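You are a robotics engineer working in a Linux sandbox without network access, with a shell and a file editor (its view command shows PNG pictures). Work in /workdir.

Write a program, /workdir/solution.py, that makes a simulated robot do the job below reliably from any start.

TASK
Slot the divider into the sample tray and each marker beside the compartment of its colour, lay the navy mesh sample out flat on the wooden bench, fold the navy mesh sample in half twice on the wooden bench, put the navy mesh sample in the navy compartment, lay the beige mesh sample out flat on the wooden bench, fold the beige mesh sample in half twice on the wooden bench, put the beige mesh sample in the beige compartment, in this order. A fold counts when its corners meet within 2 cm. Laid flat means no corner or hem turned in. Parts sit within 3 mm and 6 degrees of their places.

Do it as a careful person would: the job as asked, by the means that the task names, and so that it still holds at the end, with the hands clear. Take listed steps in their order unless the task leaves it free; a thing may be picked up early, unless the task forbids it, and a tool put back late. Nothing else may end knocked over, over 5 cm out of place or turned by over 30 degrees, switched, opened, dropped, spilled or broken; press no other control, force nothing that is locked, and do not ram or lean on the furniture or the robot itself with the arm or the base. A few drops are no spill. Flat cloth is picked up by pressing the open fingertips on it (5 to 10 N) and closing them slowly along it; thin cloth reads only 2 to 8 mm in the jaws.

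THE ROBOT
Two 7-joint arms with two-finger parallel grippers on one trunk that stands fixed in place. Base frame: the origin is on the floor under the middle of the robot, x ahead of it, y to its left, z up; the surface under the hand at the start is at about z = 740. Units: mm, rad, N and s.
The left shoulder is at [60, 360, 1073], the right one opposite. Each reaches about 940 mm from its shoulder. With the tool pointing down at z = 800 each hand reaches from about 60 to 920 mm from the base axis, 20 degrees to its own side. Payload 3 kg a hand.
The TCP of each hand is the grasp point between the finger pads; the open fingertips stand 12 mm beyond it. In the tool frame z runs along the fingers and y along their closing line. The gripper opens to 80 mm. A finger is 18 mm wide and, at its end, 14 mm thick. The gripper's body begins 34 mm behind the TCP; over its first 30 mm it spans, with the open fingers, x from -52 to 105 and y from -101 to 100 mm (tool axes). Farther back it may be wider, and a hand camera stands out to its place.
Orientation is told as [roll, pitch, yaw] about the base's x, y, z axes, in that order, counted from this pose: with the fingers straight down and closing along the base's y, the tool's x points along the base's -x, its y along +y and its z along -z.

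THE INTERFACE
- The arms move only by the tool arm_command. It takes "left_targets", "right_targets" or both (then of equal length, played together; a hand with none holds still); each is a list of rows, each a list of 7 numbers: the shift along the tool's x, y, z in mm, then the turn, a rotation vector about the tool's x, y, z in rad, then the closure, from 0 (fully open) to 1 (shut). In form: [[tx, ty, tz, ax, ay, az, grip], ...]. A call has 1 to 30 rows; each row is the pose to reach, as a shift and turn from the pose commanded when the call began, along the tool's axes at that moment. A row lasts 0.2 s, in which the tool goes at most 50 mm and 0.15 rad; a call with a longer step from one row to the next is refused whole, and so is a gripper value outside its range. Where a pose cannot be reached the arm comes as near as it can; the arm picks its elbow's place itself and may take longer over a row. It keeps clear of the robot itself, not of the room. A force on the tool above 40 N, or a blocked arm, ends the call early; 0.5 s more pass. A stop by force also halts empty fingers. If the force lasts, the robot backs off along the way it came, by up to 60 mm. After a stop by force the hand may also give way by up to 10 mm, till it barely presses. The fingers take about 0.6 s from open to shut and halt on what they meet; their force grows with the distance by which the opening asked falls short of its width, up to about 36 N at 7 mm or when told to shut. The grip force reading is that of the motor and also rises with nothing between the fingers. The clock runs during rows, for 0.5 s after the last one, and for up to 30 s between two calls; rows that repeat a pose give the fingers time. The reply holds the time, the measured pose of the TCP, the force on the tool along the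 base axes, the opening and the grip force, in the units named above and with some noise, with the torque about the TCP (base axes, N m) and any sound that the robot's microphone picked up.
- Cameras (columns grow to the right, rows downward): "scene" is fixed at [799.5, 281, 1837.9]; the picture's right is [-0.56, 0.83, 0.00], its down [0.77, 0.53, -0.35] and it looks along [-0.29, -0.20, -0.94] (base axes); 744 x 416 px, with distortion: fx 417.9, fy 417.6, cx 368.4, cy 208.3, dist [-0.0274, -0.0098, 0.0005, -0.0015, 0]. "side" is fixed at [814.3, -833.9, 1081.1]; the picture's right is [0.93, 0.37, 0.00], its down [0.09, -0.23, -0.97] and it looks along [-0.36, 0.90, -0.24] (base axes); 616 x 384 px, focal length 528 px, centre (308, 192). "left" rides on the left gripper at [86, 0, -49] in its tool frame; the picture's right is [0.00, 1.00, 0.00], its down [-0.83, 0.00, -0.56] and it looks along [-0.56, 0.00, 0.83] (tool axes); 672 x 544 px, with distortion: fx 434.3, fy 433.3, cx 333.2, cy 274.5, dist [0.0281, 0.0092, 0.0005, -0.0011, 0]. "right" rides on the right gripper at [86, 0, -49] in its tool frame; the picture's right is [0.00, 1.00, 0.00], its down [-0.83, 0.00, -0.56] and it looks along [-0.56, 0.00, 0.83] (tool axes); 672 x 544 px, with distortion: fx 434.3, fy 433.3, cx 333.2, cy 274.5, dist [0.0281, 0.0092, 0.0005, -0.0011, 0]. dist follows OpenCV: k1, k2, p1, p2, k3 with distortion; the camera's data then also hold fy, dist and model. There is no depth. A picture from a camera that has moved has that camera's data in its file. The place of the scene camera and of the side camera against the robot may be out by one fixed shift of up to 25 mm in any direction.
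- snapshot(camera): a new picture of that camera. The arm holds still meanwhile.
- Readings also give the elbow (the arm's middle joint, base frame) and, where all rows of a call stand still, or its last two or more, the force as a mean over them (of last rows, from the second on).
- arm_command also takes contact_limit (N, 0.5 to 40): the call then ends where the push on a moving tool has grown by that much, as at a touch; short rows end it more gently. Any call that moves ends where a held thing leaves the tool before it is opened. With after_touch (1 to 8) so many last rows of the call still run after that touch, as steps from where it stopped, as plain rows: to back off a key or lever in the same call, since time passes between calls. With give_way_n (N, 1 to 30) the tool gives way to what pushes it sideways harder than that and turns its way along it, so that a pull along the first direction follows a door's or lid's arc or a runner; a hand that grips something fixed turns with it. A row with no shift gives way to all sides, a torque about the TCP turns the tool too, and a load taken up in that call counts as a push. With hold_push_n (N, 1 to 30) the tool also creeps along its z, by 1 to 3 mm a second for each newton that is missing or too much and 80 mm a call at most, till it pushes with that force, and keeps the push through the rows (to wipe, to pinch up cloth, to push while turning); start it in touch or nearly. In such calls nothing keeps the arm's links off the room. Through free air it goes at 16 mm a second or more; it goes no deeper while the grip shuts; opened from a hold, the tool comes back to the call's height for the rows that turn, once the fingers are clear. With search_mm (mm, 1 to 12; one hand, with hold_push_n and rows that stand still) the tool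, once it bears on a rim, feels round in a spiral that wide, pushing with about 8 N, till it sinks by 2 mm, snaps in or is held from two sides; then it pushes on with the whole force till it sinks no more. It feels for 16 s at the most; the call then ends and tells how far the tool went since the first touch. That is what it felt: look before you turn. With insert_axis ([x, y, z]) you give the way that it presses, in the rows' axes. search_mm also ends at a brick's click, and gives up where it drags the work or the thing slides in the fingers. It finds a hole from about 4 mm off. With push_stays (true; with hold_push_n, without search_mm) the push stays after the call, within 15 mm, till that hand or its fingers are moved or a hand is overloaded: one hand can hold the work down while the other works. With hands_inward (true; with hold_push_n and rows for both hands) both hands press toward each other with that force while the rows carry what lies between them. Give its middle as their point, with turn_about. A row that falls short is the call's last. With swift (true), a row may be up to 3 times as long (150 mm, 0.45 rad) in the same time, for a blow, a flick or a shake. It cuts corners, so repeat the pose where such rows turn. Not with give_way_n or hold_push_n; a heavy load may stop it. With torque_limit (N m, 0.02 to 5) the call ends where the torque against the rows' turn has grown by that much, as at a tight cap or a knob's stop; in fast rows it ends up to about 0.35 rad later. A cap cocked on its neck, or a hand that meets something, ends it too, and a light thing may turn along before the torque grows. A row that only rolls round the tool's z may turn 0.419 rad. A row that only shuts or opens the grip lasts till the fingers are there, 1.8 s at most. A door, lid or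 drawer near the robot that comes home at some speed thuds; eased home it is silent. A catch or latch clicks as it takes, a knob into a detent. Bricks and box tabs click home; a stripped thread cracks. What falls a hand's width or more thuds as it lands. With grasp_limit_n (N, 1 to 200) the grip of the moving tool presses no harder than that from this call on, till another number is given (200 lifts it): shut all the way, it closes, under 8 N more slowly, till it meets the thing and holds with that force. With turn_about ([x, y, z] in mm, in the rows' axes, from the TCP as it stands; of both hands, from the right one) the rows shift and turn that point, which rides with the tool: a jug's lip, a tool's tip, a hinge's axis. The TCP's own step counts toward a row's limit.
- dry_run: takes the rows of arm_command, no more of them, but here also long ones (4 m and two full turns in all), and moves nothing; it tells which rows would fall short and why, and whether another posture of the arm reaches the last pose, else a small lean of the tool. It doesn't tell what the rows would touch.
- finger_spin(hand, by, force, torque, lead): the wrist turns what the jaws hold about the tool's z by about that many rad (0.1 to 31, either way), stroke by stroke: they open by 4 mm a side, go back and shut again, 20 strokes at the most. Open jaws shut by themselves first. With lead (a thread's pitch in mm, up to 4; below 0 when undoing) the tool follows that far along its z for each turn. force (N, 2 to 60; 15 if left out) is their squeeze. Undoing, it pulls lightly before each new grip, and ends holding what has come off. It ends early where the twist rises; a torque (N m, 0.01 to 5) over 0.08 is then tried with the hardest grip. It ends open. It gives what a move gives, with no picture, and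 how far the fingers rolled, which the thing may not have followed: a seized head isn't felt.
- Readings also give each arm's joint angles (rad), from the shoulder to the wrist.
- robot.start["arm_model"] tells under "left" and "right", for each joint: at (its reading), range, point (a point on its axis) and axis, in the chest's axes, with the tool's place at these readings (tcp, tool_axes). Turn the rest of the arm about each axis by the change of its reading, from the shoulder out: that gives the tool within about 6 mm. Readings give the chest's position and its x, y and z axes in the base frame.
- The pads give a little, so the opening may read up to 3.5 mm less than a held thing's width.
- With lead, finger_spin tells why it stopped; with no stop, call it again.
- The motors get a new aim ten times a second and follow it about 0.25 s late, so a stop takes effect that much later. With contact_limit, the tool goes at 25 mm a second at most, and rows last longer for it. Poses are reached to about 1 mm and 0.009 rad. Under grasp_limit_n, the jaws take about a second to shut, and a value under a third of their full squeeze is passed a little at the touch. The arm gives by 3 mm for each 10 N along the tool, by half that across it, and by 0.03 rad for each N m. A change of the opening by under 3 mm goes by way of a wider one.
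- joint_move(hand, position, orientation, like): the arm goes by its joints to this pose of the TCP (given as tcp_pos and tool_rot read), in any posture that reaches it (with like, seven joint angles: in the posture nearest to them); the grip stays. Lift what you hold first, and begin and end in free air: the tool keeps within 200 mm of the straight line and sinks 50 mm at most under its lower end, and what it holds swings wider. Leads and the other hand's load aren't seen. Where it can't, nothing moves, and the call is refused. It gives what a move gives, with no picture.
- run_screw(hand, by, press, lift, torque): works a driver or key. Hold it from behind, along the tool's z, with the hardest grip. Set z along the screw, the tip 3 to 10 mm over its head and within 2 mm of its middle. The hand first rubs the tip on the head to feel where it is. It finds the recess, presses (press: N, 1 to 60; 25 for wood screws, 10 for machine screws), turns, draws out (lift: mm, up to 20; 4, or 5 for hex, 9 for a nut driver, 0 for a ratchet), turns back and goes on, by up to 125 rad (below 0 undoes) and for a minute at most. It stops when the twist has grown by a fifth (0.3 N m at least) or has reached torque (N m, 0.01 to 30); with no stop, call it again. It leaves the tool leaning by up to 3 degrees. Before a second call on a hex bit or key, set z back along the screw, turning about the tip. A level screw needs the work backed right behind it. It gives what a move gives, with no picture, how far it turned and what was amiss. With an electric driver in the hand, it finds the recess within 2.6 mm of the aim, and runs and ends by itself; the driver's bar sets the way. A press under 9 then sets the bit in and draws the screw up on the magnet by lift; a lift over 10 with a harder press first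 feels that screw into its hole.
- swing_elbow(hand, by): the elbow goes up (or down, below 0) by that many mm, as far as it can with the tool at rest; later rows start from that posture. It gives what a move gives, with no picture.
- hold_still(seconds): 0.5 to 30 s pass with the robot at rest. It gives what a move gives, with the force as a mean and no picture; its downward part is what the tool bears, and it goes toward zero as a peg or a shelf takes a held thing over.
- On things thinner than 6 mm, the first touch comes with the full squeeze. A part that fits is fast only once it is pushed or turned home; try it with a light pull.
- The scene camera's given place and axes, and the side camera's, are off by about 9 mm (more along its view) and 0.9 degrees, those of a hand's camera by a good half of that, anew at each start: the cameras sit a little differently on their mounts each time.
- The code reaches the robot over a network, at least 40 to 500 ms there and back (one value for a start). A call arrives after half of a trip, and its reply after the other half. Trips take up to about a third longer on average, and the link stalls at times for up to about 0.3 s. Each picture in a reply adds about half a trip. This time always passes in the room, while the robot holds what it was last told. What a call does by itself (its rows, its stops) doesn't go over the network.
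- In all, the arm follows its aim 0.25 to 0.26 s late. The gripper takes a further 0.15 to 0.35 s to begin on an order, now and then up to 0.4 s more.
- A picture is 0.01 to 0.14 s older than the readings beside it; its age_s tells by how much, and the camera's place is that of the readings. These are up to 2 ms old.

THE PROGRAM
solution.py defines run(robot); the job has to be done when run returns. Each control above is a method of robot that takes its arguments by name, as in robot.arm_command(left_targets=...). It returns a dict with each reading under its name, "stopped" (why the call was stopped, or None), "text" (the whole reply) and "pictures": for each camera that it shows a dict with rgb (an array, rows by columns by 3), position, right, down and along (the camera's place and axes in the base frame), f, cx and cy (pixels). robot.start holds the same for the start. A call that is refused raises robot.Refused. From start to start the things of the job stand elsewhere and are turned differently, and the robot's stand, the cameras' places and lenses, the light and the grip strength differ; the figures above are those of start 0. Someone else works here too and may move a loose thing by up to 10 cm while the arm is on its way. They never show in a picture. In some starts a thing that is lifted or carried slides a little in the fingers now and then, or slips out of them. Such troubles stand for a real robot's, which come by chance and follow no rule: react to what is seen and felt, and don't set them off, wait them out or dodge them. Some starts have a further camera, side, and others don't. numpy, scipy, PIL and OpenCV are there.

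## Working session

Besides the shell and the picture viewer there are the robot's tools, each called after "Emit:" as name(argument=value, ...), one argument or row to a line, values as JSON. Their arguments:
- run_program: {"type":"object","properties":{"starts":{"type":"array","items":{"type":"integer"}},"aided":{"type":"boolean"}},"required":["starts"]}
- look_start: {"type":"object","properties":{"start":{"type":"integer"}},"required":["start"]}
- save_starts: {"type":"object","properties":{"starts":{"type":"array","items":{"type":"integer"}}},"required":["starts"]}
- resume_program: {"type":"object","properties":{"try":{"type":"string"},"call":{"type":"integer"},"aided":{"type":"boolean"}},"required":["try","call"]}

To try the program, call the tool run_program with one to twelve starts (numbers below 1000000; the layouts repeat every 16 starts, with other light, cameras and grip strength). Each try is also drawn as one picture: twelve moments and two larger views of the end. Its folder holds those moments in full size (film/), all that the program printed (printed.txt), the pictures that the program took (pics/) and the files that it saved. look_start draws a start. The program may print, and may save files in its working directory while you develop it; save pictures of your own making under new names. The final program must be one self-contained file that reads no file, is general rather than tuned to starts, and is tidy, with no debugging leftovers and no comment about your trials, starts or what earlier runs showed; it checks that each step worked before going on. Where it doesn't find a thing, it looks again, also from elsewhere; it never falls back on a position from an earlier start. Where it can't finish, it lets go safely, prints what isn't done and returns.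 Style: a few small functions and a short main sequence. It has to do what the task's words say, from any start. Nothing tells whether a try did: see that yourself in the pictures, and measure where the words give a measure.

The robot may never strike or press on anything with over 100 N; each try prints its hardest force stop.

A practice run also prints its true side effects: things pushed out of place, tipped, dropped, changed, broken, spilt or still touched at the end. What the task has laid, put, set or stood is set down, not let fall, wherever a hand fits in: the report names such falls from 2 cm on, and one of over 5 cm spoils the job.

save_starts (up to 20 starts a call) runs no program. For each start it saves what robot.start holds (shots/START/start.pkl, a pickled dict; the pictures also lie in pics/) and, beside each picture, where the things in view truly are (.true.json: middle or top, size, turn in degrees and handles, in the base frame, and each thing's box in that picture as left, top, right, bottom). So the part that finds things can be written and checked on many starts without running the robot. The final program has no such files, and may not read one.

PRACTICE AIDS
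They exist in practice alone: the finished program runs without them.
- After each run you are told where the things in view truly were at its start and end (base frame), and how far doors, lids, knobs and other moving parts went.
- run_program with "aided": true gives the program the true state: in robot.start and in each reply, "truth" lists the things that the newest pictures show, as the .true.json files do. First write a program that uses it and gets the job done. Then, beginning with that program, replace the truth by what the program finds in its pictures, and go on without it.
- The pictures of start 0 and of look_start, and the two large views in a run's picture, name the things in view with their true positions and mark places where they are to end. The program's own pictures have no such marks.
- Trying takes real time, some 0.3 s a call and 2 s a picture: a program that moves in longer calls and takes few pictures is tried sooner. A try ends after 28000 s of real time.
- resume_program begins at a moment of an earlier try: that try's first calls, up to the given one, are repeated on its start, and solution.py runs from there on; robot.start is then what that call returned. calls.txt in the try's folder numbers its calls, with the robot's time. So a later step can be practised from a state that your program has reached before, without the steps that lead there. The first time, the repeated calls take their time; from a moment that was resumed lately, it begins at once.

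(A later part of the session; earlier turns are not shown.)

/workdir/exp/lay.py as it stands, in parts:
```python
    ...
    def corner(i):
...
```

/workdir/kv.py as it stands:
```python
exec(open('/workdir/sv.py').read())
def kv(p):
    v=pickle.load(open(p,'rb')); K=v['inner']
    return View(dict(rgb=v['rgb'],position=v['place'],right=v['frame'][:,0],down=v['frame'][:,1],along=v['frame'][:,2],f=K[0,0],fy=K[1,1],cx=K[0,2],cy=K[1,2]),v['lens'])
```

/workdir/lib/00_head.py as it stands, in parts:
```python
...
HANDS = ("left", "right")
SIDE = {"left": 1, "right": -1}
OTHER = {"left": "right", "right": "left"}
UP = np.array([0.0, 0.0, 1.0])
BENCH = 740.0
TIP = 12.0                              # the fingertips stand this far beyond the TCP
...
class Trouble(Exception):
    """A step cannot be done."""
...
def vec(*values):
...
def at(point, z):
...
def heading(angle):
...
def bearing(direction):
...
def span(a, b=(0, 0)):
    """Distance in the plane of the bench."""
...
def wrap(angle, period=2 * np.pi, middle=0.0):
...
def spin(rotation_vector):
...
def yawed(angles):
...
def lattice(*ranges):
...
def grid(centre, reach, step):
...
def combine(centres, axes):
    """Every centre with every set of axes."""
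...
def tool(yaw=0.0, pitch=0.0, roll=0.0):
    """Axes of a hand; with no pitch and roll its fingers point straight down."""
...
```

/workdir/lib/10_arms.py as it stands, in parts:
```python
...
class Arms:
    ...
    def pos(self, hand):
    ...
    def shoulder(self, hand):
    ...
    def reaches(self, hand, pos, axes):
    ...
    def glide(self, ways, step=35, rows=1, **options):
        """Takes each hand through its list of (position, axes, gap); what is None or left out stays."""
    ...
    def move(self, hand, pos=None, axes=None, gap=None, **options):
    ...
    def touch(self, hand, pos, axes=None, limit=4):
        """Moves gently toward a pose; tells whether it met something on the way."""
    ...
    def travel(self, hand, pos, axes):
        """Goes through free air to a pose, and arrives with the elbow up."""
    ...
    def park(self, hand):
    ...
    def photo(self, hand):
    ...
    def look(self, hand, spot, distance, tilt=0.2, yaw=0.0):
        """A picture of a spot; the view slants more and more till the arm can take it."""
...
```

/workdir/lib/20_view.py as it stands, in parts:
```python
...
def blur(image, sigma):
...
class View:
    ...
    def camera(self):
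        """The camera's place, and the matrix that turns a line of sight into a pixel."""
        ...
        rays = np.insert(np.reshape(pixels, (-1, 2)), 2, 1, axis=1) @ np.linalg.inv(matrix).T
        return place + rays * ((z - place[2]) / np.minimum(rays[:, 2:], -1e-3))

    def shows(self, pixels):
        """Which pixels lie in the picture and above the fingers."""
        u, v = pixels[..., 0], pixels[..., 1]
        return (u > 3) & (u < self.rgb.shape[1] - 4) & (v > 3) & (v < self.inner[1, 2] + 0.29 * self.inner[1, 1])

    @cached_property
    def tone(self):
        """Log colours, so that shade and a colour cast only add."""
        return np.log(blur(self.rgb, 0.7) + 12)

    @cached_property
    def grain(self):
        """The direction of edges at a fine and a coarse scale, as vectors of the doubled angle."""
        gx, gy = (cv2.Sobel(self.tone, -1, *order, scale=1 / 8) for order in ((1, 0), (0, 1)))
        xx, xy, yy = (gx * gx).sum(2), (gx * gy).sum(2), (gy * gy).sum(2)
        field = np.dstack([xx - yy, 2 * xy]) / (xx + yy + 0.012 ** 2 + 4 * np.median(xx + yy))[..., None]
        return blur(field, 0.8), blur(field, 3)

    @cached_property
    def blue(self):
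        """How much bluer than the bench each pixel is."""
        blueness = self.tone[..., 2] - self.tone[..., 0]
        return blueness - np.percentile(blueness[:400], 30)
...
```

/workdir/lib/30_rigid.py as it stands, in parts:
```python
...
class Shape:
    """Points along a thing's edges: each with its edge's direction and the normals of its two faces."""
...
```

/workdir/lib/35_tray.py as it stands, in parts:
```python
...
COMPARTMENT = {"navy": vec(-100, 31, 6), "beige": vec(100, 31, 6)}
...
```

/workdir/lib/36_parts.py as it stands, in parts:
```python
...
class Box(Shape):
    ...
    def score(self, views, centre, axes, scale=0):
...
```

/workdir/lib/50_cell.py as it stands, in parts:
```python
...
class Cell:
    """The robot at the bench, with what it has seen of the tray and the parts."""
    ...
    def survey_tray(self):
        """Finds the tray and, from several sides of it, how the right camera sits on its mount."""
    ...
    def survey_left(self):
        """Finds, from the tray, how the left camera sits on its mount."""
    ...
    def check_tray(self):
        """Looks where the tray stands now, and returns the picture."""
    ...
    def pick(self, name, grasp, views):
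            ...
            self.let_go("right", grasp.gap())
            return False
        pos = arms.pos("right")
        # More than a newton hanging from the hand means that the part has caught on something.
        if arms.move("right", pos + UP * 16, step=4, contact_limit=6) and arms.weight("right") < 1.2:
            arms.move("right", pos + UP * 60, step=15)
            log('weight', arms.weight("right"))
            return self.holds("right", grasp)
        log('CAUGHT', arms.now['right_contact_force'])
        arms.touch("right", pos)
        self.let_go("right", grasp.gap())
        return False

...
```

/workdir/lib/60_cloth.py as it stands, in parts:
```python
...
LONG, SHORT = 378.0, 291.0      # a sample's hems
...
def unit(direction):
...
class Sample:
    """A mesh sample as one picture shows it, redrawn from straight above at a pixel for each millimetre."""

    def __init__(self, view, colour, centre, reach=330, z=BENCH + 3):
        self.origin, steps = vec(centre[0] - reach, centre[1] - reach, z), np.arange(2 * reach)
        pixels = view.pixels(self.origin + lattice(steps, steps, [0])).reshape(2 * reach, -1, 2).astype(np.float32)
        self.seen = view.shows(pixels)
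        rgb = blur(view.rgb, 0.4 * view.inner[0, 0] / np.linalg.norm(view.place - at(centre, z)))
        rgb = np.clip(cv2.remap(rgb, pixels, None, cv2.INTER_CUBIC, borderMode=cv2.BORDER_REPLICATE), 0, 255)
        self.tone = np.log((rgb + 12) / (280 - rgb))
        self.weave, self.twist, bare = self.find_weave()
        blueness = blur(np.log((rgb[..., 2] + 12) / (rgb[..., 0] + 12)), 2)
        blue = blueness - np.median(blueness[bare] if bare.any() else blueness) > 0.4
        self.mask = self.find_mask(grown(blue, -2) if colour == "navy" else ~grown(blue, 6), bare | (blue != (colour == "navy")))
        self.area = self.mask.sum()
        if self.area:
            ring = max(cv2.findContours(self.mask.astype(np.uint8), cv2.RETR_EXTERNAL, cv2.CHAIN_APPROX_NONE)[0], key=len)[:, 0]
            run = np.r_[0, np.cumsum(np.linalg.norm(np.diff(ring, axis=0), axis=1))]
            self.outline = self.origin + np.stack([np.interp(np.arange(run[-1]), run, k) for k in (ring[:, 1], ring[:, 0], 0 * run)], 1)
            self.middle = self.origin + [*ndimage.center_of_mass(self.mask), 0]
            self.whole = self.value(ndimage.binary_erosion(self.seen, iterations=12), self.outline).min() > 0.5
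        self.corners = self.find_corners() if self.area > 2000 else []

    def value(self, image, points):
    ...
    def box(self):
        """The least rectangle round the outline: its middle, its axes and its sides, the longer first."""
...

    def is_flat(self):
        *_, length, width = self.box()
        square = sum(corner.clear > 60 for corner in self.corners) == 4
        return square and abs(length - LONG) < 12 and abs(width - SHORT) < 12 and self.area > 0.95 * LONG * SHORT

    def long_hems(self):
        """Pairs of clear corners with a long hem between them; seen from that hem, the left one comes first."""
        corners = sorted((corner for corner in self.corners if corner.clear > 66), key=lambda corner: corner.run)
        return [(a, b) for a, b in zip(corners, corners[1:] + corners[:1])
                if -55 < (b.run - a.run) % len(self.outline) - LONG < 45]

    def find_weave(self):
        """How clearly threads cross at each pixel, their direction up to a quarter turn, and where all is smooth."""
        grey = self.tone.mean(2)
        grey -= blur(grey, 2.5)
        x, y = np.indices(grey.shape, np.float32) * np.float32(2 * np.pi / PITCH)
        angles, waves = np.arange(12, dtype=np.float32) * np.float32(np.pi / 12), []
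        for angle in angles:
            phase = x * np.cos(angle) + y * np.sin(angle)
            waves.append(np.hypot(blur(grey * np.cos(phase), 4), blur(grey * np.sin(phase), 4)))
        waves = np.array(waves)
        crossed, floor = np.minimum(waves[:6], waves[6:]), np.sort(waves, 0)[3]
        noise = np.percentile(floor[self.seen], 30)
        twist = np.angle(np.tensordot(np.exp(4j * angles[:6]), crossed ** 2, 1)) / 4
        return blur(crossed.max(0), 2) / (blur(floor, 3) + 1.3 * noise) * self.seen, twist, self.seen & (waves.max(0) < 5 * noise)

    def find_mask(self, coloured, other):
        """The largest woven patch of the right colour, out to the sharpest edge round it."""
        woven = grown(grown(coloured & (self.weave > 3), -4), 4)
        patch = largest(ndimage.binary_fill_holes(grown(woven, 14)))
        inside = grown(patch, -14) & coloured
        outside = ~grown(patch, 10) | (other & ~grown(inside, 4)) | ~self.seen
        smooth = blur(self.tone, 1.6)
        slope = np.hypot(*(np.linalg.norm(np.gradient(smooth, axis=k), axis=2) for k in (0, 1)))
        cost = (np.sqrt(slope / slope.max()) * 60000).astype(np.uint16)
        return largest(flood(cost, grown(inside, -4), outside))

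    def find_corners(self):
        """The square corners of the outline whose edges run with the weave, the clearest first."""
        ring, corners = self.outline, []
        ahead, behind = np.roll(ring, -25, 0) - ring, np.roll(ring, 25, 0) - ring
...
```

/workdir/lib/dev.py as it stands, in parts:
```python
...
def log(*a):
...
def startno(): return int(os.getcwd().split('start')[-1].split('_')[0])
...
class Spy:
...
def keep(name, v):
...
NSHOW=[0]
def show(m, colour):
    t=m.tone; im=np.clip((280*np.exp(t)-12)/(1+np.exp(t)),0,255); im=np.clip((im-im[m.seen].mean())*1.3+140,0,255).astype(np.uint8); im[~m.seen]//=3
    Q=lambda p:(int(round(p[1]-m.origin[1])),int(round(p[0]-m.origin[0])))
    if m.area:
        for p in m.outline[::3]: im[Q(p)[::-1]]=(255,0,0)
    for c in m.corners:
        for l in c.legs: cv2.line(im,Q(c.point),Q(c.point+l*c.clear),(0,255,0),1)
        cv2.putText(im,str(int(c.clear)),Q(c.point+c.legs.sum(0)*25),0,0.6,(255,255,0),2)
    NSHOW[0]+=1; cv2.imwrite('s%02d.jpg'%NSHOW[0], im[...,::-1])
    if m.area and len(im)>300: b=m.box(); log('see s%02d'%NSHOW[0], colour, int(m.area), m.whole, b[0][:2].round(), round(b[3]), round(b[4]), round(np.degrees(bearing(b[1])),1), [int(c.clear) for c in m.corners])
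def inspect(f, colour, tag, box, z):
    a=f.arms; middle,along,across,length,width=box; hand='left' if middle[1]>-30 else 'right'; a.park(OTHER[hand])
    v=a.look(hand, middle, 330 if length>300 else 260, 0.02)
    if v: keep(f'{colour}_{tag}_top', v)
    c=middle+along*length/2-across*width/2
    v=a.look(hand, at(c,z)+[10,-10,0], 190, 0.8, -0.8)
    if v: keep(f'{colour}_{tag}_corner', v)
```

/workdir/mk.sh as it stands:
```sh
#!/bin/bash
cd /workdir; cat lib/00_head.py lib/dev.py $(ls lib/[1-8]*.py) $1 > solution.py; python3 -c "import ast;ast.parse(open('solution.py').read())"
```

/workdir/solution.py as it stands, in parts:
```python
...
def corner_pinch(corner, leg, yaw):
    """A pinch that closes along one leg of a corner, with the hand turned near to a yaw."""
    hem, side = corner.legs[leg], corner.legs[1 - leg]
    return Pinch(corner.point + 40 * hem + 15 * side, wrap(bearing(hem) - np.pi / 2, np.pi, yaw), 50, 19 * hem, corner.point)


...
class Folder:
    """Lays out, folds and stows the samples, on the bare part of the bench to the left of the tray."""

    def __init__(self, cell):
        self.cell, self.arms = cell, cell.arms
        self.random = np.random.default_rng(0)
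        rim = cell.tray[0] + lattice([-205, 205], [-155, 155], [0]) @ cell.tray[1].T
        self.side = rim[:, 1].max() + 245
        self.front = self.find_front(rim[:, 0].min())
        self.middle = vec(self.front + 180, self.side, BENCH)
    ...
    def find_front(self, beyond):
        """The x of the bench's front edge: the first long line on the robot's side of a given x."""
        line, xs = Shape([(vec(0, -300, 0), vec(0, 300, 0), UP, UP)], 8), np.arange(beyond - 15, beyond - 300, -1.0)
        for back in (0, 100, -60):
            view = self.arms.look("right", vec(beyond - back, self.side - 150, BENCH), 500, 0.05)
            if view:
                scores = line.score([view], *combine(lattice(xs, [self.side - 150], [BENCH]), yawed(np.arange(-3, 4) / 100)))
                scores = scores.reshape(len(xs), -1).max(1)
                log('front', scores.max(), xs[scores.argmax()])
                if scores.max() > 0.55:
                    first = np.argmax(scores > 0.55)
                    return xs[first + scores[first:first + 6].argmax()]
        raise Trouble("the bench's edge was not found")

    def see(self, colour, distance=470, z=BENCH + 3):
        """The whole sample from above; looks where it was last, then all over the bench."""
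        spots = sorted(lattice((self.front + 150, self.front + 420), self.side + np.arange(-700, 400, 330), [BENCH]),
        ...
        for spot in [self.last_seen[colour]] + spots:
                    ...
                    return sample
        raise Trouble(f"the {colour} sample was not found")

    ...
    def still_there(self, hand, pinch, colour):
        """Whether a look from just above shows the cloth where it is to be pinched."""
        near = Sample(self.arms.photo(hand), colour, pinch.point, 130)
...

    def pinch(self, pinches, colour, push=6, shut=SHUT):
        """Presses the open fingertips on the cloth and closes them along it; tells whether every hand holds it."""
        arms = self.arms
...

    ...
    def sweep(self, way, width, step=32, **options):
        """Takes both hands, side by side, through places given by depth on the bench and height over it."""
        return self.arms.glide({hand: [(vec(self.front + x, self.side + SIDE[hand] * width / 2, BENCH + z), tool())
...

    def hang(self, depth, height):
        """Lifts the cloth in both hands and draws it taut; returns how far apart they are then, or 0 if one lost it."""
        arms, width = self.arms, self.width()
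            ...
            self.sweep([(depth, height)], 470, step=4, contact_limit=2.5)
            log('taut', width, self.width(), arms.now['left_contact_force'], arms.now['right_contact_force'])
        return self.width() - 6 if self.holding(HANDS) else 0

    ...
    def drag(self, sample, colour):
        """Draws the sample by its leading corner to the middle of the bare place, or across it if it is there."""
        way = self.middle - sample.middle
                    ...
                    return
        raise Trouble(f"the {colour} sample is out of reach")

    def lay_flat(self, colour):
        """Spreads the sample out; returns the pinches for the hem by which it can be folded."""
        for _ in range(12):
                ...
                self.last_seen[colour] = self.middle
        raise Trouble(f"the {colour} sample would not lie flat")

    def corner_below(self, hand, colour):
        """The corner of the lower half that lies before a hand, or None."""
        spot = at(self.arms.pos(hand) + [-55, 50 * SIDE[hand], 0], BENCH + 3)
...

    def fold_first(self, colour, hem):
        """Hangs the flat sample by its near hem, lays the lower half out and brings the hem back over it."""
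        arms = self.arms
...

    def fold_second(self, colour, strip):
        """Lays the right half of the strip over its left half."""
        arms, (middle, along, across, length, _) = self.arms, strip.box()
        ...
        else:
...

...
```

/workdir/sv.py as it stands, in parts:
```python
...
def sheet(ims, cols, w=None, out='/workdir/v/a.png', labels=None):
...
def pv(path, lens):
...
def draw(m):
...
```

View /workdir/v/a.png

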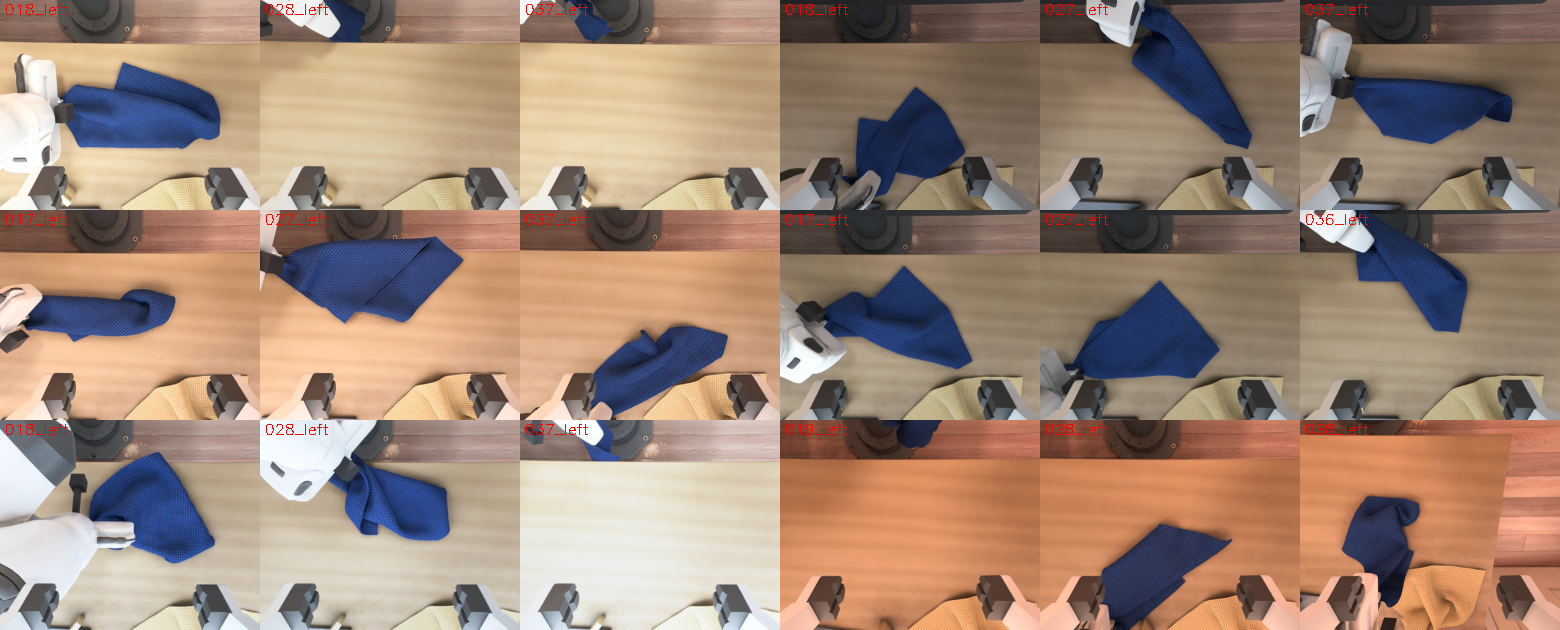

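```bash
cd /workdir
python - <<'E'
import re
p='lib/10_arms.py'; s=open(p).read()
s=s.rstrip()+'''

    def scan(self, hand, spot, distance, tilt=0.12, yaw=0.0):
        """Three pictures of a spot from places close together, for heights; none if the arm can't take them."""
        views = [self.look(hand, spot, distance, tilt, yaw)]
        if not views[0]:
            return []
        start = self.pos(hand)
        for step in ([-0.06, -0.03, 0], [-0.05, 0.17, 0]):
            self.glide({hand: [(start + yawed(yaw) @ step * distance,), (None,)]}, rows=2)
            views.append(self.photo(hand))
        return views


'''
open(p,'w').write(s)

p='lib/20_view.py'; s=open(p).read()
s=s.replace('''    @cached_property
    def blue(self):''','''    @cached_property
    def detail(self):
        """The fine pattern alone, brought to one contrast wherever there is any."""
        grey = self.tone.mean(2)
        grey = grey - blur(grey, 3)
        power = blur(grey ** 2, 6)
        return grey / np.sqrt(power + 3 * np.percentile(power[:400], 10) + 1e-6)

    @cached_property
    def blue(self):''')
open(p,'w').write(s)

p='lib/60_cloth.py'; s=open(p).read()
s=s.replace('''    def __init__(self, view, colour, centre, reach=330, z=BENCH + 3):
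''','''    def __init__(self, views, colour, centre, reach=330, z=BENCH + 3):
        self.views, view = views, views[0]
''')
a=s.index('    def is_flat(self):'); b=s.index('    def find_weave')
s=s[:a]+'''    def is_flat(self):
        """Whether it shows four corners, its hems at full length between them, and its full area."""
        corners = np.array([corner.point for corner in sorted(self.corners, key=lambda corner: corner.run) if corner.clear > 40])
        if len(corners) != 4:
            return False
        hems = np.sort(np.linalg.norm(corners - np.roll(corners, 1, 0), axis=1))
        return np.abs(hems - [SHORT, SHORT, LONG, LONG]).max() < 11 and self.area > 0.97 * LONG * SHORT

    def long_hems(self):
        """Pairs of corners with a long hem between them; seen from that hem, the left one comes first."""
        corners = sorted((corner for corner in self.corners if corner.clear > 40), key=lambda corner: corner.run)
        return [(a, b) for a, b in zip(corners, corners[1:] + corners[:1])
                if -55 < (b.run - a.run) % len(self.outline) - LONG < 45
                and self.smooth(np.array([a.point + [40, 22] @ a.legs, b.point + [22, 40] @ b.legs]),
                                np.array([a.legs[0], b.legs[1]]), 24).all()]

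    def smooth(self, points, directions, reach):
        """Which of these lines, given by their middles, run over one layer of smooth cloth."""
        lines = points[:, None] + directions[:, None] * np.linspace(-reach, reach, 13)[:, None]
        twist = np.hypot(*(self.value(part(4 * self.twist), lines).mean(1) for part in (np.cos, np.sin)))
        return (self.value(self.weave * self.mask, lines).min(1) > 2) & (twist > 0.8)

    def sweep_heights(self, levels):
        """How badly the pictures agree at each pixel, were the cloth at each of these heights."""
        eye, costs = self.views[0].camera()[0], []
        for z in levels:
            scale = (z - eye[2]) / (self.origin[2] - eye[2])
            plane = np.c_[[0, scale, 0], [scale, 0, 0], eye + (self.origin - eye) * scale]
            first, *others = (cv2.warpPerspective(view.detail, view.camera()[1] @ (plane - np.outer(view.camera()[0], UP)), self.mask.shape,
                                                  flags=cv2.WARP_INVERSE_MAP | cv2.INTER_CUBIC) for view in self.views)
            costs.append(blur(sum((other - first) ** 2 for other in others), 2))
        return np.array(costs)

    @cached_property
    def height(self):
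        """The z of the cloth at each pixel."""
        levels = np.arange(BENCH - 8, BENCH + 76, 2)
        costs = self.sweep_heights(levels)
        best = costs.argmin(0).clip(1, len(levels) - 2)
        below, here, above = (np.take_along_axis(costs, best[None] + k, 0)[0] for k in (-1, 0, 1))
        height = levels[best] + np.clip((below - above) / (below - 2 * here + above + 1e-6), -2, 2)
        return np.where(self.mask, cv2.medianBlur(height.astype(np.float32), 5), BENCH)

'''+s[b:]
open(p,'w').write(s)
E
cat > lib/70_fold.py <<'E'
# ---------------------------------------------------------------- handling the samples

P = dict(press=4, end2=80, bias2=0, yaw2=0, aim1=0, lift2=1.0, edge='open', lean=0.2, lean2=0.2, depth=55, gap=72, push3=5, along3=0, hold3=200)
SHUT = 1.2


class Pinch(NamedTuple):
    point: np.ndarray       # where the open fingers come down
    yaw: float
    gap: float
    slide: np.ndarray       # the hand moves by this while it shuts, so that the inner finger stays put
    corner: np.ndarray = None


def corner_pinch(corner, leg, yaw):
    """A pinch that closes along one leg of a corner, with the hand turned near to a yaw."""
    hem, side = corner.legs[leg], corner.legs[1 - leg]
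    return Pinch(corner.point + 40 * hem + 15 * side, wrap(bearing(hem) - np.pi / 2, np.pi, yaw), 50, 19 * hem, corner.point)


def all_pinches(sample):
    """Pinches at the corners and, near the outline, wherever one smooth layer lies on top; each with its worth."""
    pinches = [(100 + corner.clear, corner_pinch(corner, leg, 0)) for corner in sample.corners for leg in (0, 1)
               if corner.clear > 40 and sample.smooth((corner.point + np.roll([40, 22], leg) @ corner.legs)[None], corner.legs[[leg]], 24)]
    spots = grid(sample.middle, 280, 14)
    depth = sample.value(ndimage.distance_transform_edt(sample.mask), spots)
    spots = spots[(depth > 22) & (depth < 60)]
    for yaw in np.arange(-3, 3) * np.pi / 6:
        smooth = sample.smooth(spots, np.tile(heading(yaw + np.pi / 2), (len(spots), 1)), 38)
        pinches += [(0, Pinch(spot, yaw, 56, np.zeros(3))) for spot in spots[smooth]]
    return pinches


def bulk(yaw, direction):
    """How far a hand stands out from its TCP in a direction."""
    x, y, _ = direction @ tool(yaw)
    return max(101 * abs(y) + 52 * abs(x), 105 * x + 45 * abs(y))


class Folder:
    """Lays out, folds and stows the samples, on the bare part of the bench to the left of the tray."""

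    def __init__(self, cell):
        self.cell, self.arms = cell, cell.arms
        self.random = np.random.default_rng(0)
        rim = cell.tray[0] + lattice([-205, 205], [-155, 155], [0]) @ cell.tray[1].T
        self.side = rim[:, 1].max() + 245
        self.front = self.find_front(rim[:, 0].min())
        self.middle = vec(self.front + 185, self.side, BENCH)
        self.arms.parking["left"][:2] = self.front + 120, self.side + 440
        self.last_seen = {"navy": self.middle + [0, 280, 0], "beige": self.middle + [280, 320, 0]}
        log('zone', self.front, self.side)

    def find_front(self, beyond):
        """The x of the bench's front edge: the first long line on the robot's side of a given x."""
        line, xs = Shape([(vec(0, -300, 0), vec(0, 300, 0), UP, UP)], 8), np.arange(beyond - 15, beyond - 300, -1.0)
        for back in (0, 100, -60):
            view = self.arms.look("right", vec(beyond - back, self.side - 150, BENCH), 500, 0.05)
            if view:
                scores = line.score([view], *combine(lattice(xs, [self.side - 150], [BENCH]), yawed(np.arange(-3, 4) / 100)))
                scores = scores.reshape(len(xs), -1).max(1)
                if scores.max() > 0.55:
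                    first = np.argmax(scores > 0.55)
                    return xs[first + scores[first:first + 6].argmax()]
        raise Trouble("the bench's edge was not found")

    def see(self, colour, distance=490, z=BENCH + 3):
        """The whole sample from above; looks where it was last, then all over the bench."""
        spots = sorted(lattice((self.front + 150, self.front + 420), self.side + np.arange(-700, 400, 330), [BENCH]),
                       key=lambda spot: span(spot, self.last_seen[colour]))
        for spot in [self.last_seen[colour]] + spots:
            for far, yaw in ((distance, 0), (500, 0), (500, 1.3), (600, 0)):
                hand = "left" if spot[1] > -30 else "right"
                self.arms.park(OTHER[hand])
                views = self.arms.scan(hand, at(spot, BENCH), far, 0.12, -SIDE[hand] * yaw)
                sample = views and Sample(views, colour, spot, z=z)
                if not sample or sample.area < 3000:
                    break
                spot = self.last_seen[colour] = sample.middle
                show(sample, colour)
                if sample.whole:
                    return sample
        raise Trouble(f"the {colour} sample was not found")

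    def can_pinch(self, pinches):
        return all(pinch.point[0] - abs(np.sin(pinch.yaw)) * pinch.gap / 2 > self.front + 12
                   and self.arms.reaches(hand, at(pinch.point, z), tool(pinch.yaw))
                   for hand, pinch in pinches.items() for z in (BENCH + TIP, BENCH + 180))

    def holding(self, hands):
        return all(self.arms.width(hand) > SHUT + 1 for hand in hands)

    def still_there(self, hand, pinch, colour):
        """Whether a look from just above shows the cloth where it is to be pinched."""
        near = Sample([self.arms.photo(hand)], colour, pinch.point, 130)
        if pinch.corner is None:
            log('still', hand, near.value(near.mask, grid(pinch.point, 20, 10)).mean())
            return near.value(near.mask, grid(pinch.point, 20, 10)).mean() > 0.3
        log('still', hand, [(corner.point - pinch.corner)[:2].round().tolist() for corner in near.corners if span(corner.point, pinch.corner) < 60])
        return near.area and np.linalg.norm(near.outline - pinch.corner, axis=1).min() < 15

    def pinch(self, pinches, colour, push=6):
        """Presses the open fingertips on the cloth and closes them along it; tells whether every hand holds it."""
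        arms = self.arms
        for hand in HANDS:
            if hand not in pinches or any(span(arms.pos(hand), pinches[other].point) < 260 for other in pinches if other != hand):
                arms.park(hand)
        for hand, pinch in pinches.items():
            if not arms.travel(hand, at(pinch.point, BENCH + 180), tool(pinch.yaw)):
                return False
        arms.glide({hand: [(at(pinch.point, BENCH + 130), tool(pinch.yaw), 80)] for hand, pinch in pinches.items()})
        if not all(self.still_there(hand, pinch, colour) for hand, pinch in pinches.items()):
            return False
        arms.glide({hand: [(at(pinch.point, BENCH + 45), tool(pinch.yaw), pinch.gap)] for hand, pinch in pinches.items()}, step=20)
        arms.glide({hand: [(at(pinch.point, BENCH + TIP + 5), tool(pinch.yaw))] for hand, pinch in pinches.items()},
                   step=5, contact_limit=4)
        arms.glide({hand: [(None,)] for hand in pinches}, rows=4, hold_push_n=push)
        arms.glide({hand: [(arms.pos(hand) + pinch.slide, None, SHUT)] for hand, pinch in pinches.items()}, rows=14, hold_push_n=push)
        log('pinched', [arms.width(hand) for hand in pinches], [arms.pos(hand).round().tolist() for hand in pinches])
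        if self.holding(pinches):
            return True
        self.release(pinches)
        return False

    def release(self, hands):
        """Opens the hands and lifts them clear."""
        arms = self.arms
        arms.glide({hand: [(None, None, 56)] for hand in hands})
        arms.glide({hand: [(arms.pos(hand) + UP * 30,), (arms.pos(hand) + UP * 170, None, 80)] for hand in hands}, step=25)

    def unpinch(self):
        """Lets go of a long hem by the pinch in reverse, which draws its pleats out again."""
        arms = self.arms
        middle, along = (arms.pos("left") + arms.pos("right")) / 2, unit(arms.pos("left") - arms.pos("right"))
        arms.glide({hand: [(None,)] for hand in HANDS}, rows=4, hold_push_n=P['press'])
        arms.glide({hand: [(at(middle + along * SIDE[hand] * (LONG / 2 - 40 + P.get('over', 0)), arms.pos(hand)[2]), None, 50)] for hand in HANDS},
                   rows=10, hold_push_n=P['press'])
        arms.glide({hand: [(arms.pos(hand) + UP * 30,), (arms.pos(hand) + UP * 170, None, 80)] for hand in HANDS}, step=25)

    def width(self):
        return span(self.arms.pos("left"), self.arms.pos("right"))

    def sweep(self, way, width, step=32, **options):
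        """Takes both hands, side by side, through places given by depth on the bench and height over it."""
        return self.arms.glide({hand: [(vec(self.front + x, self.side + SIDE[hand] * width / 2, BENCH + z), tool(self.yaws[hand]))
                                       for x, z in way] for hand in HANDS}, step=step, **options)

    def hang(self, pinches, depth, height):
        """Lifts the cloth in both hands and draws it taut; returns how far apart they are then, or 0 if one lost it."""
        arms, width = self.arms, self.width()
        start, angle = (arms.pos("left") + arms.pos("right")) / 2, bearing(arms.pos("left") - arms.pos("right"))
        goal, turn = vec(self.front + depth, self.side, BENCH + height), wrap(np.pi / 2 - angle)
        self.yaws = {hand: 0 if abs(pinch.yaw + turn) < 0.5 else pinch.yaw + turn for hand, pinch in pinches.items()}
        ways = {hand: [(at(start + (goal - start) * u, start[2] + (goal - start)[2] * rise) + heading(angle + turn * u) * SIDE[hand] * width / 2,
                        tool(pinch.yaw + (self.yaws[hand] - pinch.yaw) * u))
                       for u, rise in ((0, 0.1), (0.3, 0.45), (0.65, 0.8), (1, 1))] for hand, pinch in pinches.items()}
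        if arms.glide(ways, step=32) and self.holding(HANDS):
            self.sweep([(depth, height)], 470, step=4, contact_limit=2.5)
            log('taut', width, self.width(), arms.now['left_contact_force'], arms.now['right_contact_force'])
        return self.width() - 6 if self.holding(HANDS) else 0

    def lay(self, way, width):
        """Lays what hangs in the hands on the bench, drawing it away from the robot (1) or toward it (-1)."""
        path = [(190 + way * x, z) for x, z in ((-180, 320), (-145, 280), (10, 130), (135, 25), (140, 19))]
        if not self.sweep(path, width):
            self.sweep(path[-2:-1], min(width, self.width()))

    def hem_pinches(self, sample, ways):
        """Pinches for the ends of a long hem, and the way that it is to be laid (the first of these ways that suits)."""
        for way in ways:
            for a, b in sample.long_hems():
                (left, left_leg), (right, right_leg) = [(a, 0), (b, 1)][::-way]
                yaw = wrap(bearing(left.point - right.point) - np.pi / 2)
                pinches = {"left": corner_pinch(left, left_leg, yaw), "right": corner_pinch(right, right_leg, yaw)}
                if abs(yaw) < 1.6 and self.can_pinch(pinches):
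                    return pinches, way
        return None, 0

    def wide_pinches(self, sample, missed):
        """Pinches far apart for both hands, at corners as far as there are any, or None."""
        choices = [(worth + self.random.normal(0, 10), pinch) for worth, pinch in all_pinches(sample)
                   if all(span(pinch.point, spot) > 35 for spot in missed)]
        points, worths = np.array([pinch.point for _, pinch in choices]), np.array([worth for worth, _ in choices])
        scores = (np.linalg.norm(points - points[:, None], axis=2) + worths + worths[:, None]) * (points[:, None, 1] > points[:, 1])
        tries = 0
        for index in np.argsort(-scores, None)[:3000]:
            pair = dict(zip(HANDS, (choices[k][1] for k in divmod(index, len(choices)))))
            across = unit(pair["left"].point - pair["right"].point)
            pair = {hand: pinch._replace(yaw=wrap(pinch.yaw, np.pi, bearing(across) - np.pi / 2 - 0.6 * SIDE[hand]))
                    for hand, pinch in pair.items()}
            room = span(*(pinch.point + pinch.slide for pinch in pair.values()))
            if room > 12 + sum(bulk(pinch.yaw, -SIDE[hand] * across) for hand, pinch in pair.items()):
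                if self.can_pinch(pair):
                    return pair
                tries += 1
                if tries > 8:
                    break
        return None

    def drag(self, sample, colour, missed):
        """Draws the sample by its leading corner to the middle of the bare place, or across it if it is there."""
        way = self.middle - sample.middle
        way = unit(way) if span(way) > 70 else heading(self.random.choice([-1, 1]) * self.random.uniform(1.2, 1.9))
        goal = at(self.middle + way * [110, 150, 0], BENCH + 25)
        for _, pinch in sorted(all_pinches(sample), key=lambda choice: -choice[1].point @ way - choice[0] / 2)[:60]:
            for hand in sorted(HANDS, key=lambda hand: span(self.arms.shoulder(hand), pinch.point)):
                if (all(span(pinch.point, spot) > 35 for spot in missed) and self.can_pinch({hand: pinch})
                        and self.arms.reaches(hand, goal, tool(pinch.yaw))):
                    log('drag', hand, pinch.point, goal)
                    if not self.pinch({hand: pinch}, colour):
                        return [pinch.point]
                    start = self.arms.pos(hand)
                    self.arms.glide({hand: [(start + UP * 20,), (at((start + goal) / 2, BENCH + 70),), (goal,)]}, step=30)
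                    self.release([hand])
                    self.last_seen[colour] = self.middle
                    return []
        raise Trouble(f"the {colour} sample is out of reach")

    def lay_flat(self, colour):
        """Spreads the sample out; returns the pinches for the hem by which it can be folded."""
        way, missed = 1, []
        for _ in range(12):
            sample = self.see(colour)
            near, _ = self.hem_pinches(sample, [-1])
            if near and sample.is_flat() and span(sample.middle, self.middle) < 120:
                return near
            hem, way = self.hem_pinches(sample, [-way, way] if way else [-1, 1])
            pinches = hem or (span(sample.middle, self.middle) < 330 and self.wide_pinches(sample, missed))
            log('lay', 'hem' if hem else 'wide' if pinches else 'drag', way)
            if not pinches:
                missed = self.drag(sample, colour, missed)
            elif self.pinch(pinches, colour):
                width = self.hang(pinches, *((190 - 180 * way, 350) if hem else (60, 390)))
                if hem and abs(width - (LONG - 115)) < 22:
                    self.lay(way, width)
                    self.unpinch()
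                else:
                    self.sweep([(20, 390), (10, 320), (90, 240), (230, 110), (350, 28)], self.width() - 10)
                    self.release(HANDS)
                self.last_seen[colour], missed = self.middle, []
            else:
                missed += [pinches[self.random.choice(HANDS)].point]
        raise Trouble(f"the {colour} sample would not lie flat")

    def corner_below(self, hand, colour):
        """The corner of the lower half that lies before a hand, or None."""
        spot = at(self.arms.pos(hand) + [-55, 50 * SIDE[hand], 0], BENCH + 3)
        near = Sample([self.arms.photo(hand)], colour, spot, 130)
        corners = [corner for corner in near.corners if span(corner.point, spot) < 55
                   and corner.legs.sum(0) @ [1, -SIDE[hand], 0] > 1.9]
        log('below', hand, [(corner.point - spot)[:2].round().tolist() for corner in corners])
        return min(corners, key=lambda corner: corner.point[0]).point if corners else None

    def fold_first(self, colour, hem):
        """Hangs the flat sample by its near hem, lays the lower half out and brings the hem back over it."""
        arms = self.arms
        if not self.pinch(hem, colour):
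            return False
        width = self.hang(hem, 60, 310)
        self.last_seen[colour] = self.middle + [50, 0, 0]
        done = width and self.sweep([(90, 305), (140, 260), (265, 155), (250, 125), (215, 85)], width, step=28)
        below = [self.corner_below(hand, colour) for hand in HANDS] if done else [None]
        if any(corner is None for corner in below) or abs(span(*below) - LONG) > 15 or not self.holding(HANDS):
            self.sweep([(330, 320)], self.width())
            self.lay(-1, self.width())
            self.release(HANDS)
            return False
        along = unit(below[0] - below[1])
        middle, axes = (below[0] + below[1]) / 2 + np.cross(along, UP) * (15 + P['aim1']), tool(bearing(along) - np.pi / 2)
        ends = {hand: middle + along * SIDE[hand] * width / 2 for hand in HANDS}
        arms.glide({hand: [(at(ends[hand], BENCH + z) + np.cross(along, UP) * back, axes) for back, z in ((25, 55), (6, 32), (0, 23))]
                    for hand in HANDS}, step=12)
        log('fold1', width, span(*below), *below)
        self.unpinch()
        return True

    def fold_second(self, colour, strip):
        """Lays the right half of the strip over its left half."""
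        arms, (middle, along, across, length, _) = self.arms, strip.box()
        length = LONG
        pinch = Pinch(middle - along * (length / 2 - 44) + across * P['bias2'], bearing(across), 64, along * 28)
        goal = middle + along * (length / 2 - P['end2']) + across * P['bias2']
        for hand in ("right", "left"):
            if self.can_pinch({hand: pinch}) and self.can_pinch({hand: pinch._replace(point=goal)}):
                break
        else:
            return False
        if not self.pinch({hand: pinch}, colour):
            return False
        start = arms.pos(hand)
        way = ((.03, 35), (.12, 85), (.28, 125), (.48, 135), (.66, 100), (.82, 55), (.92, 36), (1, 32))
        arms.glide({hand: [(at(start + (goal - start) * u, start[2] + z * P['lift2']), tool(pinch.yaw + P['yaw2'] * u)) for u, z in way]}, step=25)
        log('fold2', hand, arms.width(hand), goal)
        arms.move(hand, gap=72)
        arms.glide({hand: [(arms.pos(hand) + UP * 40,), (arms.pos(hand) + UP * 150,)]}, step=20)
        self.last_seen[colour] = middle + along * length / 4
        return True

    def stow(self, colour, stack):
        """Gathers one edge of the folded sample in the jaws and lays it into its compartment."""
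        arms, (middle, along, across, length, width) = self.arms, stack.box()
        self.cell.check_tray()
        centre, frame = self.cell.tray
        inward, half, to = {'open': (-along, length / 2, -frame[:, 1]), 'spine': (along, length / 2, frame[:, 1]),
                            'far': (-across, width / 2, -frame[:, 0]), 'near': (across, width / 2, frame[:, 0])}[P['edge']]
        yaw = wrap(bearing(inward) - np.pi / 2, np.pi, 0.3)

        def pose(tip, inward, lean, gap):
            axes = spin(np.cross(inward, UP) * lean) @ tool(wrap(bearing(inward) - np.pi / 2, np.pi, yaw))
            return tip - axes[:, 2] * TIP - axes[:, 1] * np.sign(axes[:, 1] @ inward) * gap / 2, axes, gap

        side = across if P['edge'] in ('open', 'spine') else along
        tip = at(middle - inward * (half - P['depth']) + side * P['along3'], BENCH + 15)
        arms.park("left")
        if not arms.travel("right", *pose(tip + UP * 150, inward, P['lean'], P['gap'])[:2]):
            return False
        arms.move("right", *pose(tip + UP * 35, inward, P['lean'], P['gap']), step=20)
        arms.touch("right", *pose(tip - UP * 3, inward, P['lean'], P['gap'])[:2], limit=3)
        arms.move("right", rows=4, hold_push_n=P['push3'])
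        tip[2] += arms.pos("right")[2] - pose(tip, inward, P['lean'], P['gap'])[0][2]
        log('tip', tip[2])
        arms.photo("right")
        arms.glide({"right": [pose(tip, inward, P['lean'] + (P['lean2'] - P['lean']) * u, P['gap'] + (18 - P['gap']) * u) for u in (.33, .66, 1)]},
                   rows=5, hold_push_n=P['push3'])
        arms.move("right", gap=4, grasp_limit_n=P['hold3'])
        arms.photo("right")
        held = arms.width("right")
        log('gathered', held)
        floor = at(centre + frame @ COMPARTMENT[colour], BENCH + 6) + side * P['along3']
        hang, end = 2 * half - P['depth'], half - P['depth'] + 4
        arms.glide({"right": [pose(tip + inward * s + UP * z, inward, lean, held)[:2] for s, z, lean in ((5, 30, P['lean2']), (40, 110, 0), (60, hang + 50, 0))]}, step=25)
        arms.photo("right"); arms.look("left", arms.pos("right") - UP * 70, 300, 0.95, -0.9); arms.park("left")
        arms.glide({"right": [pose(floor - to * s + UP * z, to, 0, held)[:2] for s, z in ((end - hang + 5, hang + 50), (end - hang + 5, hang + 15))]}, step=28)
        arms.glide({"right": [pose(floor - to * (end - s * hang) + UP * (26 + z * hang), to, 0, held)[:2] for s, z in ((.7, .65), (.35, .32), (.08, .08), (0, 0))]}, step=18)
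        log('stow', arms.width('right'))
        arms.photo("right")
        arms.move("right", gap=held + 28, grasp_limit_n=200)
        arms.glide({"right": [(arms.pos("right") + UP * 40,), (arms.pos("right") + UP * 150,)]}, step=20)
        self.last_seen[colour] = floor
        return True
E
python - <<'E'
p='/workdir/lib/dev.py'; s=open(p).read()
a=s.index('def inspect(')
s=s[:a]+'''def inspect(f, colour, tag, box, z):
    a=f.arms; middle,along,across,length,width=box; hand='left' if middle[1]>-30 else 'right'; a.park(OTHER[hand])
    for k,v in enumerate(a.scan(hand, middle, 330 if length>300 else 250, 0.1)): keep(f'{colour}_{tag}_{k}', v)
    c=middle+along*length/2-across*width/2
    v=a.look(hand, at(c,z)+[10,-10,0], 190, 0.8, -0.8)
    if v: keep(f'{colour}_{tag}_corner', v)
'''
s=s.replace("NSHOW[0]+=1;","NSHOW[0]+=1; [keep('s%02d_%d'%(NSHOW[0],k),v) for k,v in enumerate(m.views)];")
s=s.replace("[int(c.clear) for c in m.corners])","[int(c.clear) for c in m.corners], 'FLAT'*bool(m.is_flat()))")
open(p,'w').write(s)
E
cat > exp/c2.py <<'E'
STOW = [dict(), dict(lean2=0.45), dict(lean=0, lean2=0), dict(depth=40, gap=60, lean2=0.45), dict(edge='spine', depth=45, gap=62, lean2=0.4), dict(edge='far', depth=50, gap=68, lean2=0.4),
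        dict(edge='near', lean2=0.4), dict(lean=0.3, lean2=0.5)]
def run(robot):
    global LIMIT; LIMIT = 2100
    robot = Spy(robot); c = Cell(robot); n = startno() % 16; base = dict(P)
    try:
        c.survey_tray(); c.survey_left(); f = Folder(c)
        for k, colour in enumerate(('navy','beige')):
            P.update(base); P.update(press=(2.5, 4, 6)[n % 3], over=(0, 5)[n % 2]); P.update(STOW[(n + 4 * k) % 8]); log('P', P['press'], P['over'], STOW[(n + 4 * k) % 8])
            for _ in range(3):
                if f.fold_first(colour, f.lay_flat(colour)): break
                log('FAIL1')
            strip = f.see(colour, 400, BENCH+6); inspect(f, colour, 'strip', strip.box(), 746)
            if not f.fold_second(colour, strip): log('FAIL2'); return
            stack = f.see(colour, 330, BENCH+14); inspect(f, colour, 'stack', stack.box(), 750)
            if not f.stow(colour, stack): log('FAIL3'); return
            inspect(f, colour, 'tray', (f.last_seen[colour], vec(0,1,0), vec(1,0,0), 186, 150), 756)
            log('time', time.time()-robot.t0)
    except Trouble as e: log('TROUBLE', e)
E
cat > t0.py <<'E'
exec(open('kv.py').read()); import time
class F(Folder):
    def __init__(s): s.random=np.random.default_rng(0); s.front=263
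    def can_pinch(s,p): return True
f=F(); ims=[]
for run,n,col,c in (('030_start5','026_left','navy',(390,346)),):pass
import re
for run,col,ks in (('030_start5','navy',(0,3)),('030_start6','navy',(0,2,9,11)),('030_start12','navy',(2,3))):
    L=open(f'runs/{run}/log.txt').read(); lens=np.array(eval(re.search(r'left lens (\[.*?\])',L)[1]))/[100,100,100,1,1,1]
    sees=re.findall(r'#(\d+) snap (\w+)\nsee s\d+ \w+ \d+ \w+ (\[.*?\])',L); snaps=re.findall(r'#(\d+) snap',L); pics=sorted(p for p in glob.glob(f'runs/{run}/pics/*.png') if '/000_' not in p)
    for k in ks:
        n,h,c=sees[k]; v=pv(pics[snaps.index(n)], lens if h=='left' else np.zeros(6)); m=Sample([v],col,eval(c)); t=time.time(); A=all_pinches(m); w=f.wide_pinches(m,[]); h=f.hem_pinches(m,[-1,1]); print(len(A),time.time()-t,h[1],m.is_flat())
        im=draw(m); Q=lambda p:(int(round(p[1]-m.origin[1])),int(round(p[0]-m.origin[0])))
        for _,p in A: cv2.circle(im,Q(p.point),2,(255,255,255),-1)
        for p in (h[0] or w or {}).values(): d=heading(p.yaw+np.pi/2)*p.gap/2; cv2.line(im,Q(p.point-d),Q(p.point+d),(255,0,255) if h[0] else (255,128,0),6)
        ims.append(im[80:-80,60:-60])
sheet(ims,4,380)
E
python t0.py
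```

```text
202 0.06319522857666016 0 False
410 0.0686788558959961 0 False
219 0.06492877006530762 0 False
460 0.07652997970581055 0 False
396 0.055620431900024414 0 False
288 0.07791638374328613 0 False
577 0.08057308197021484 -1 False
905 0.13065576553344727 1 False
```

View /workdir/v/a.png

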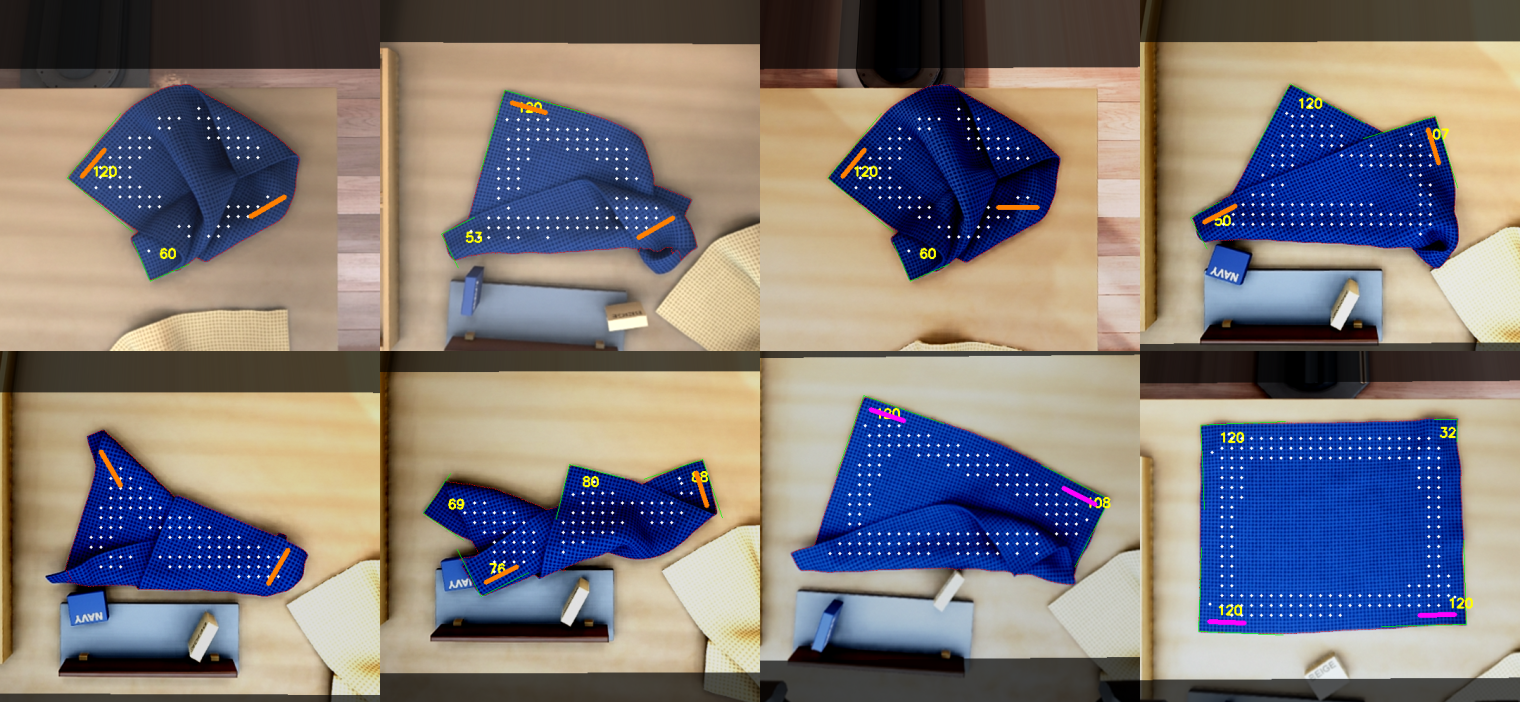

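```bash
cd /workdir && ./mk.sh exp/c2.py && python -c "import solution"
```

```text
(no output)
```

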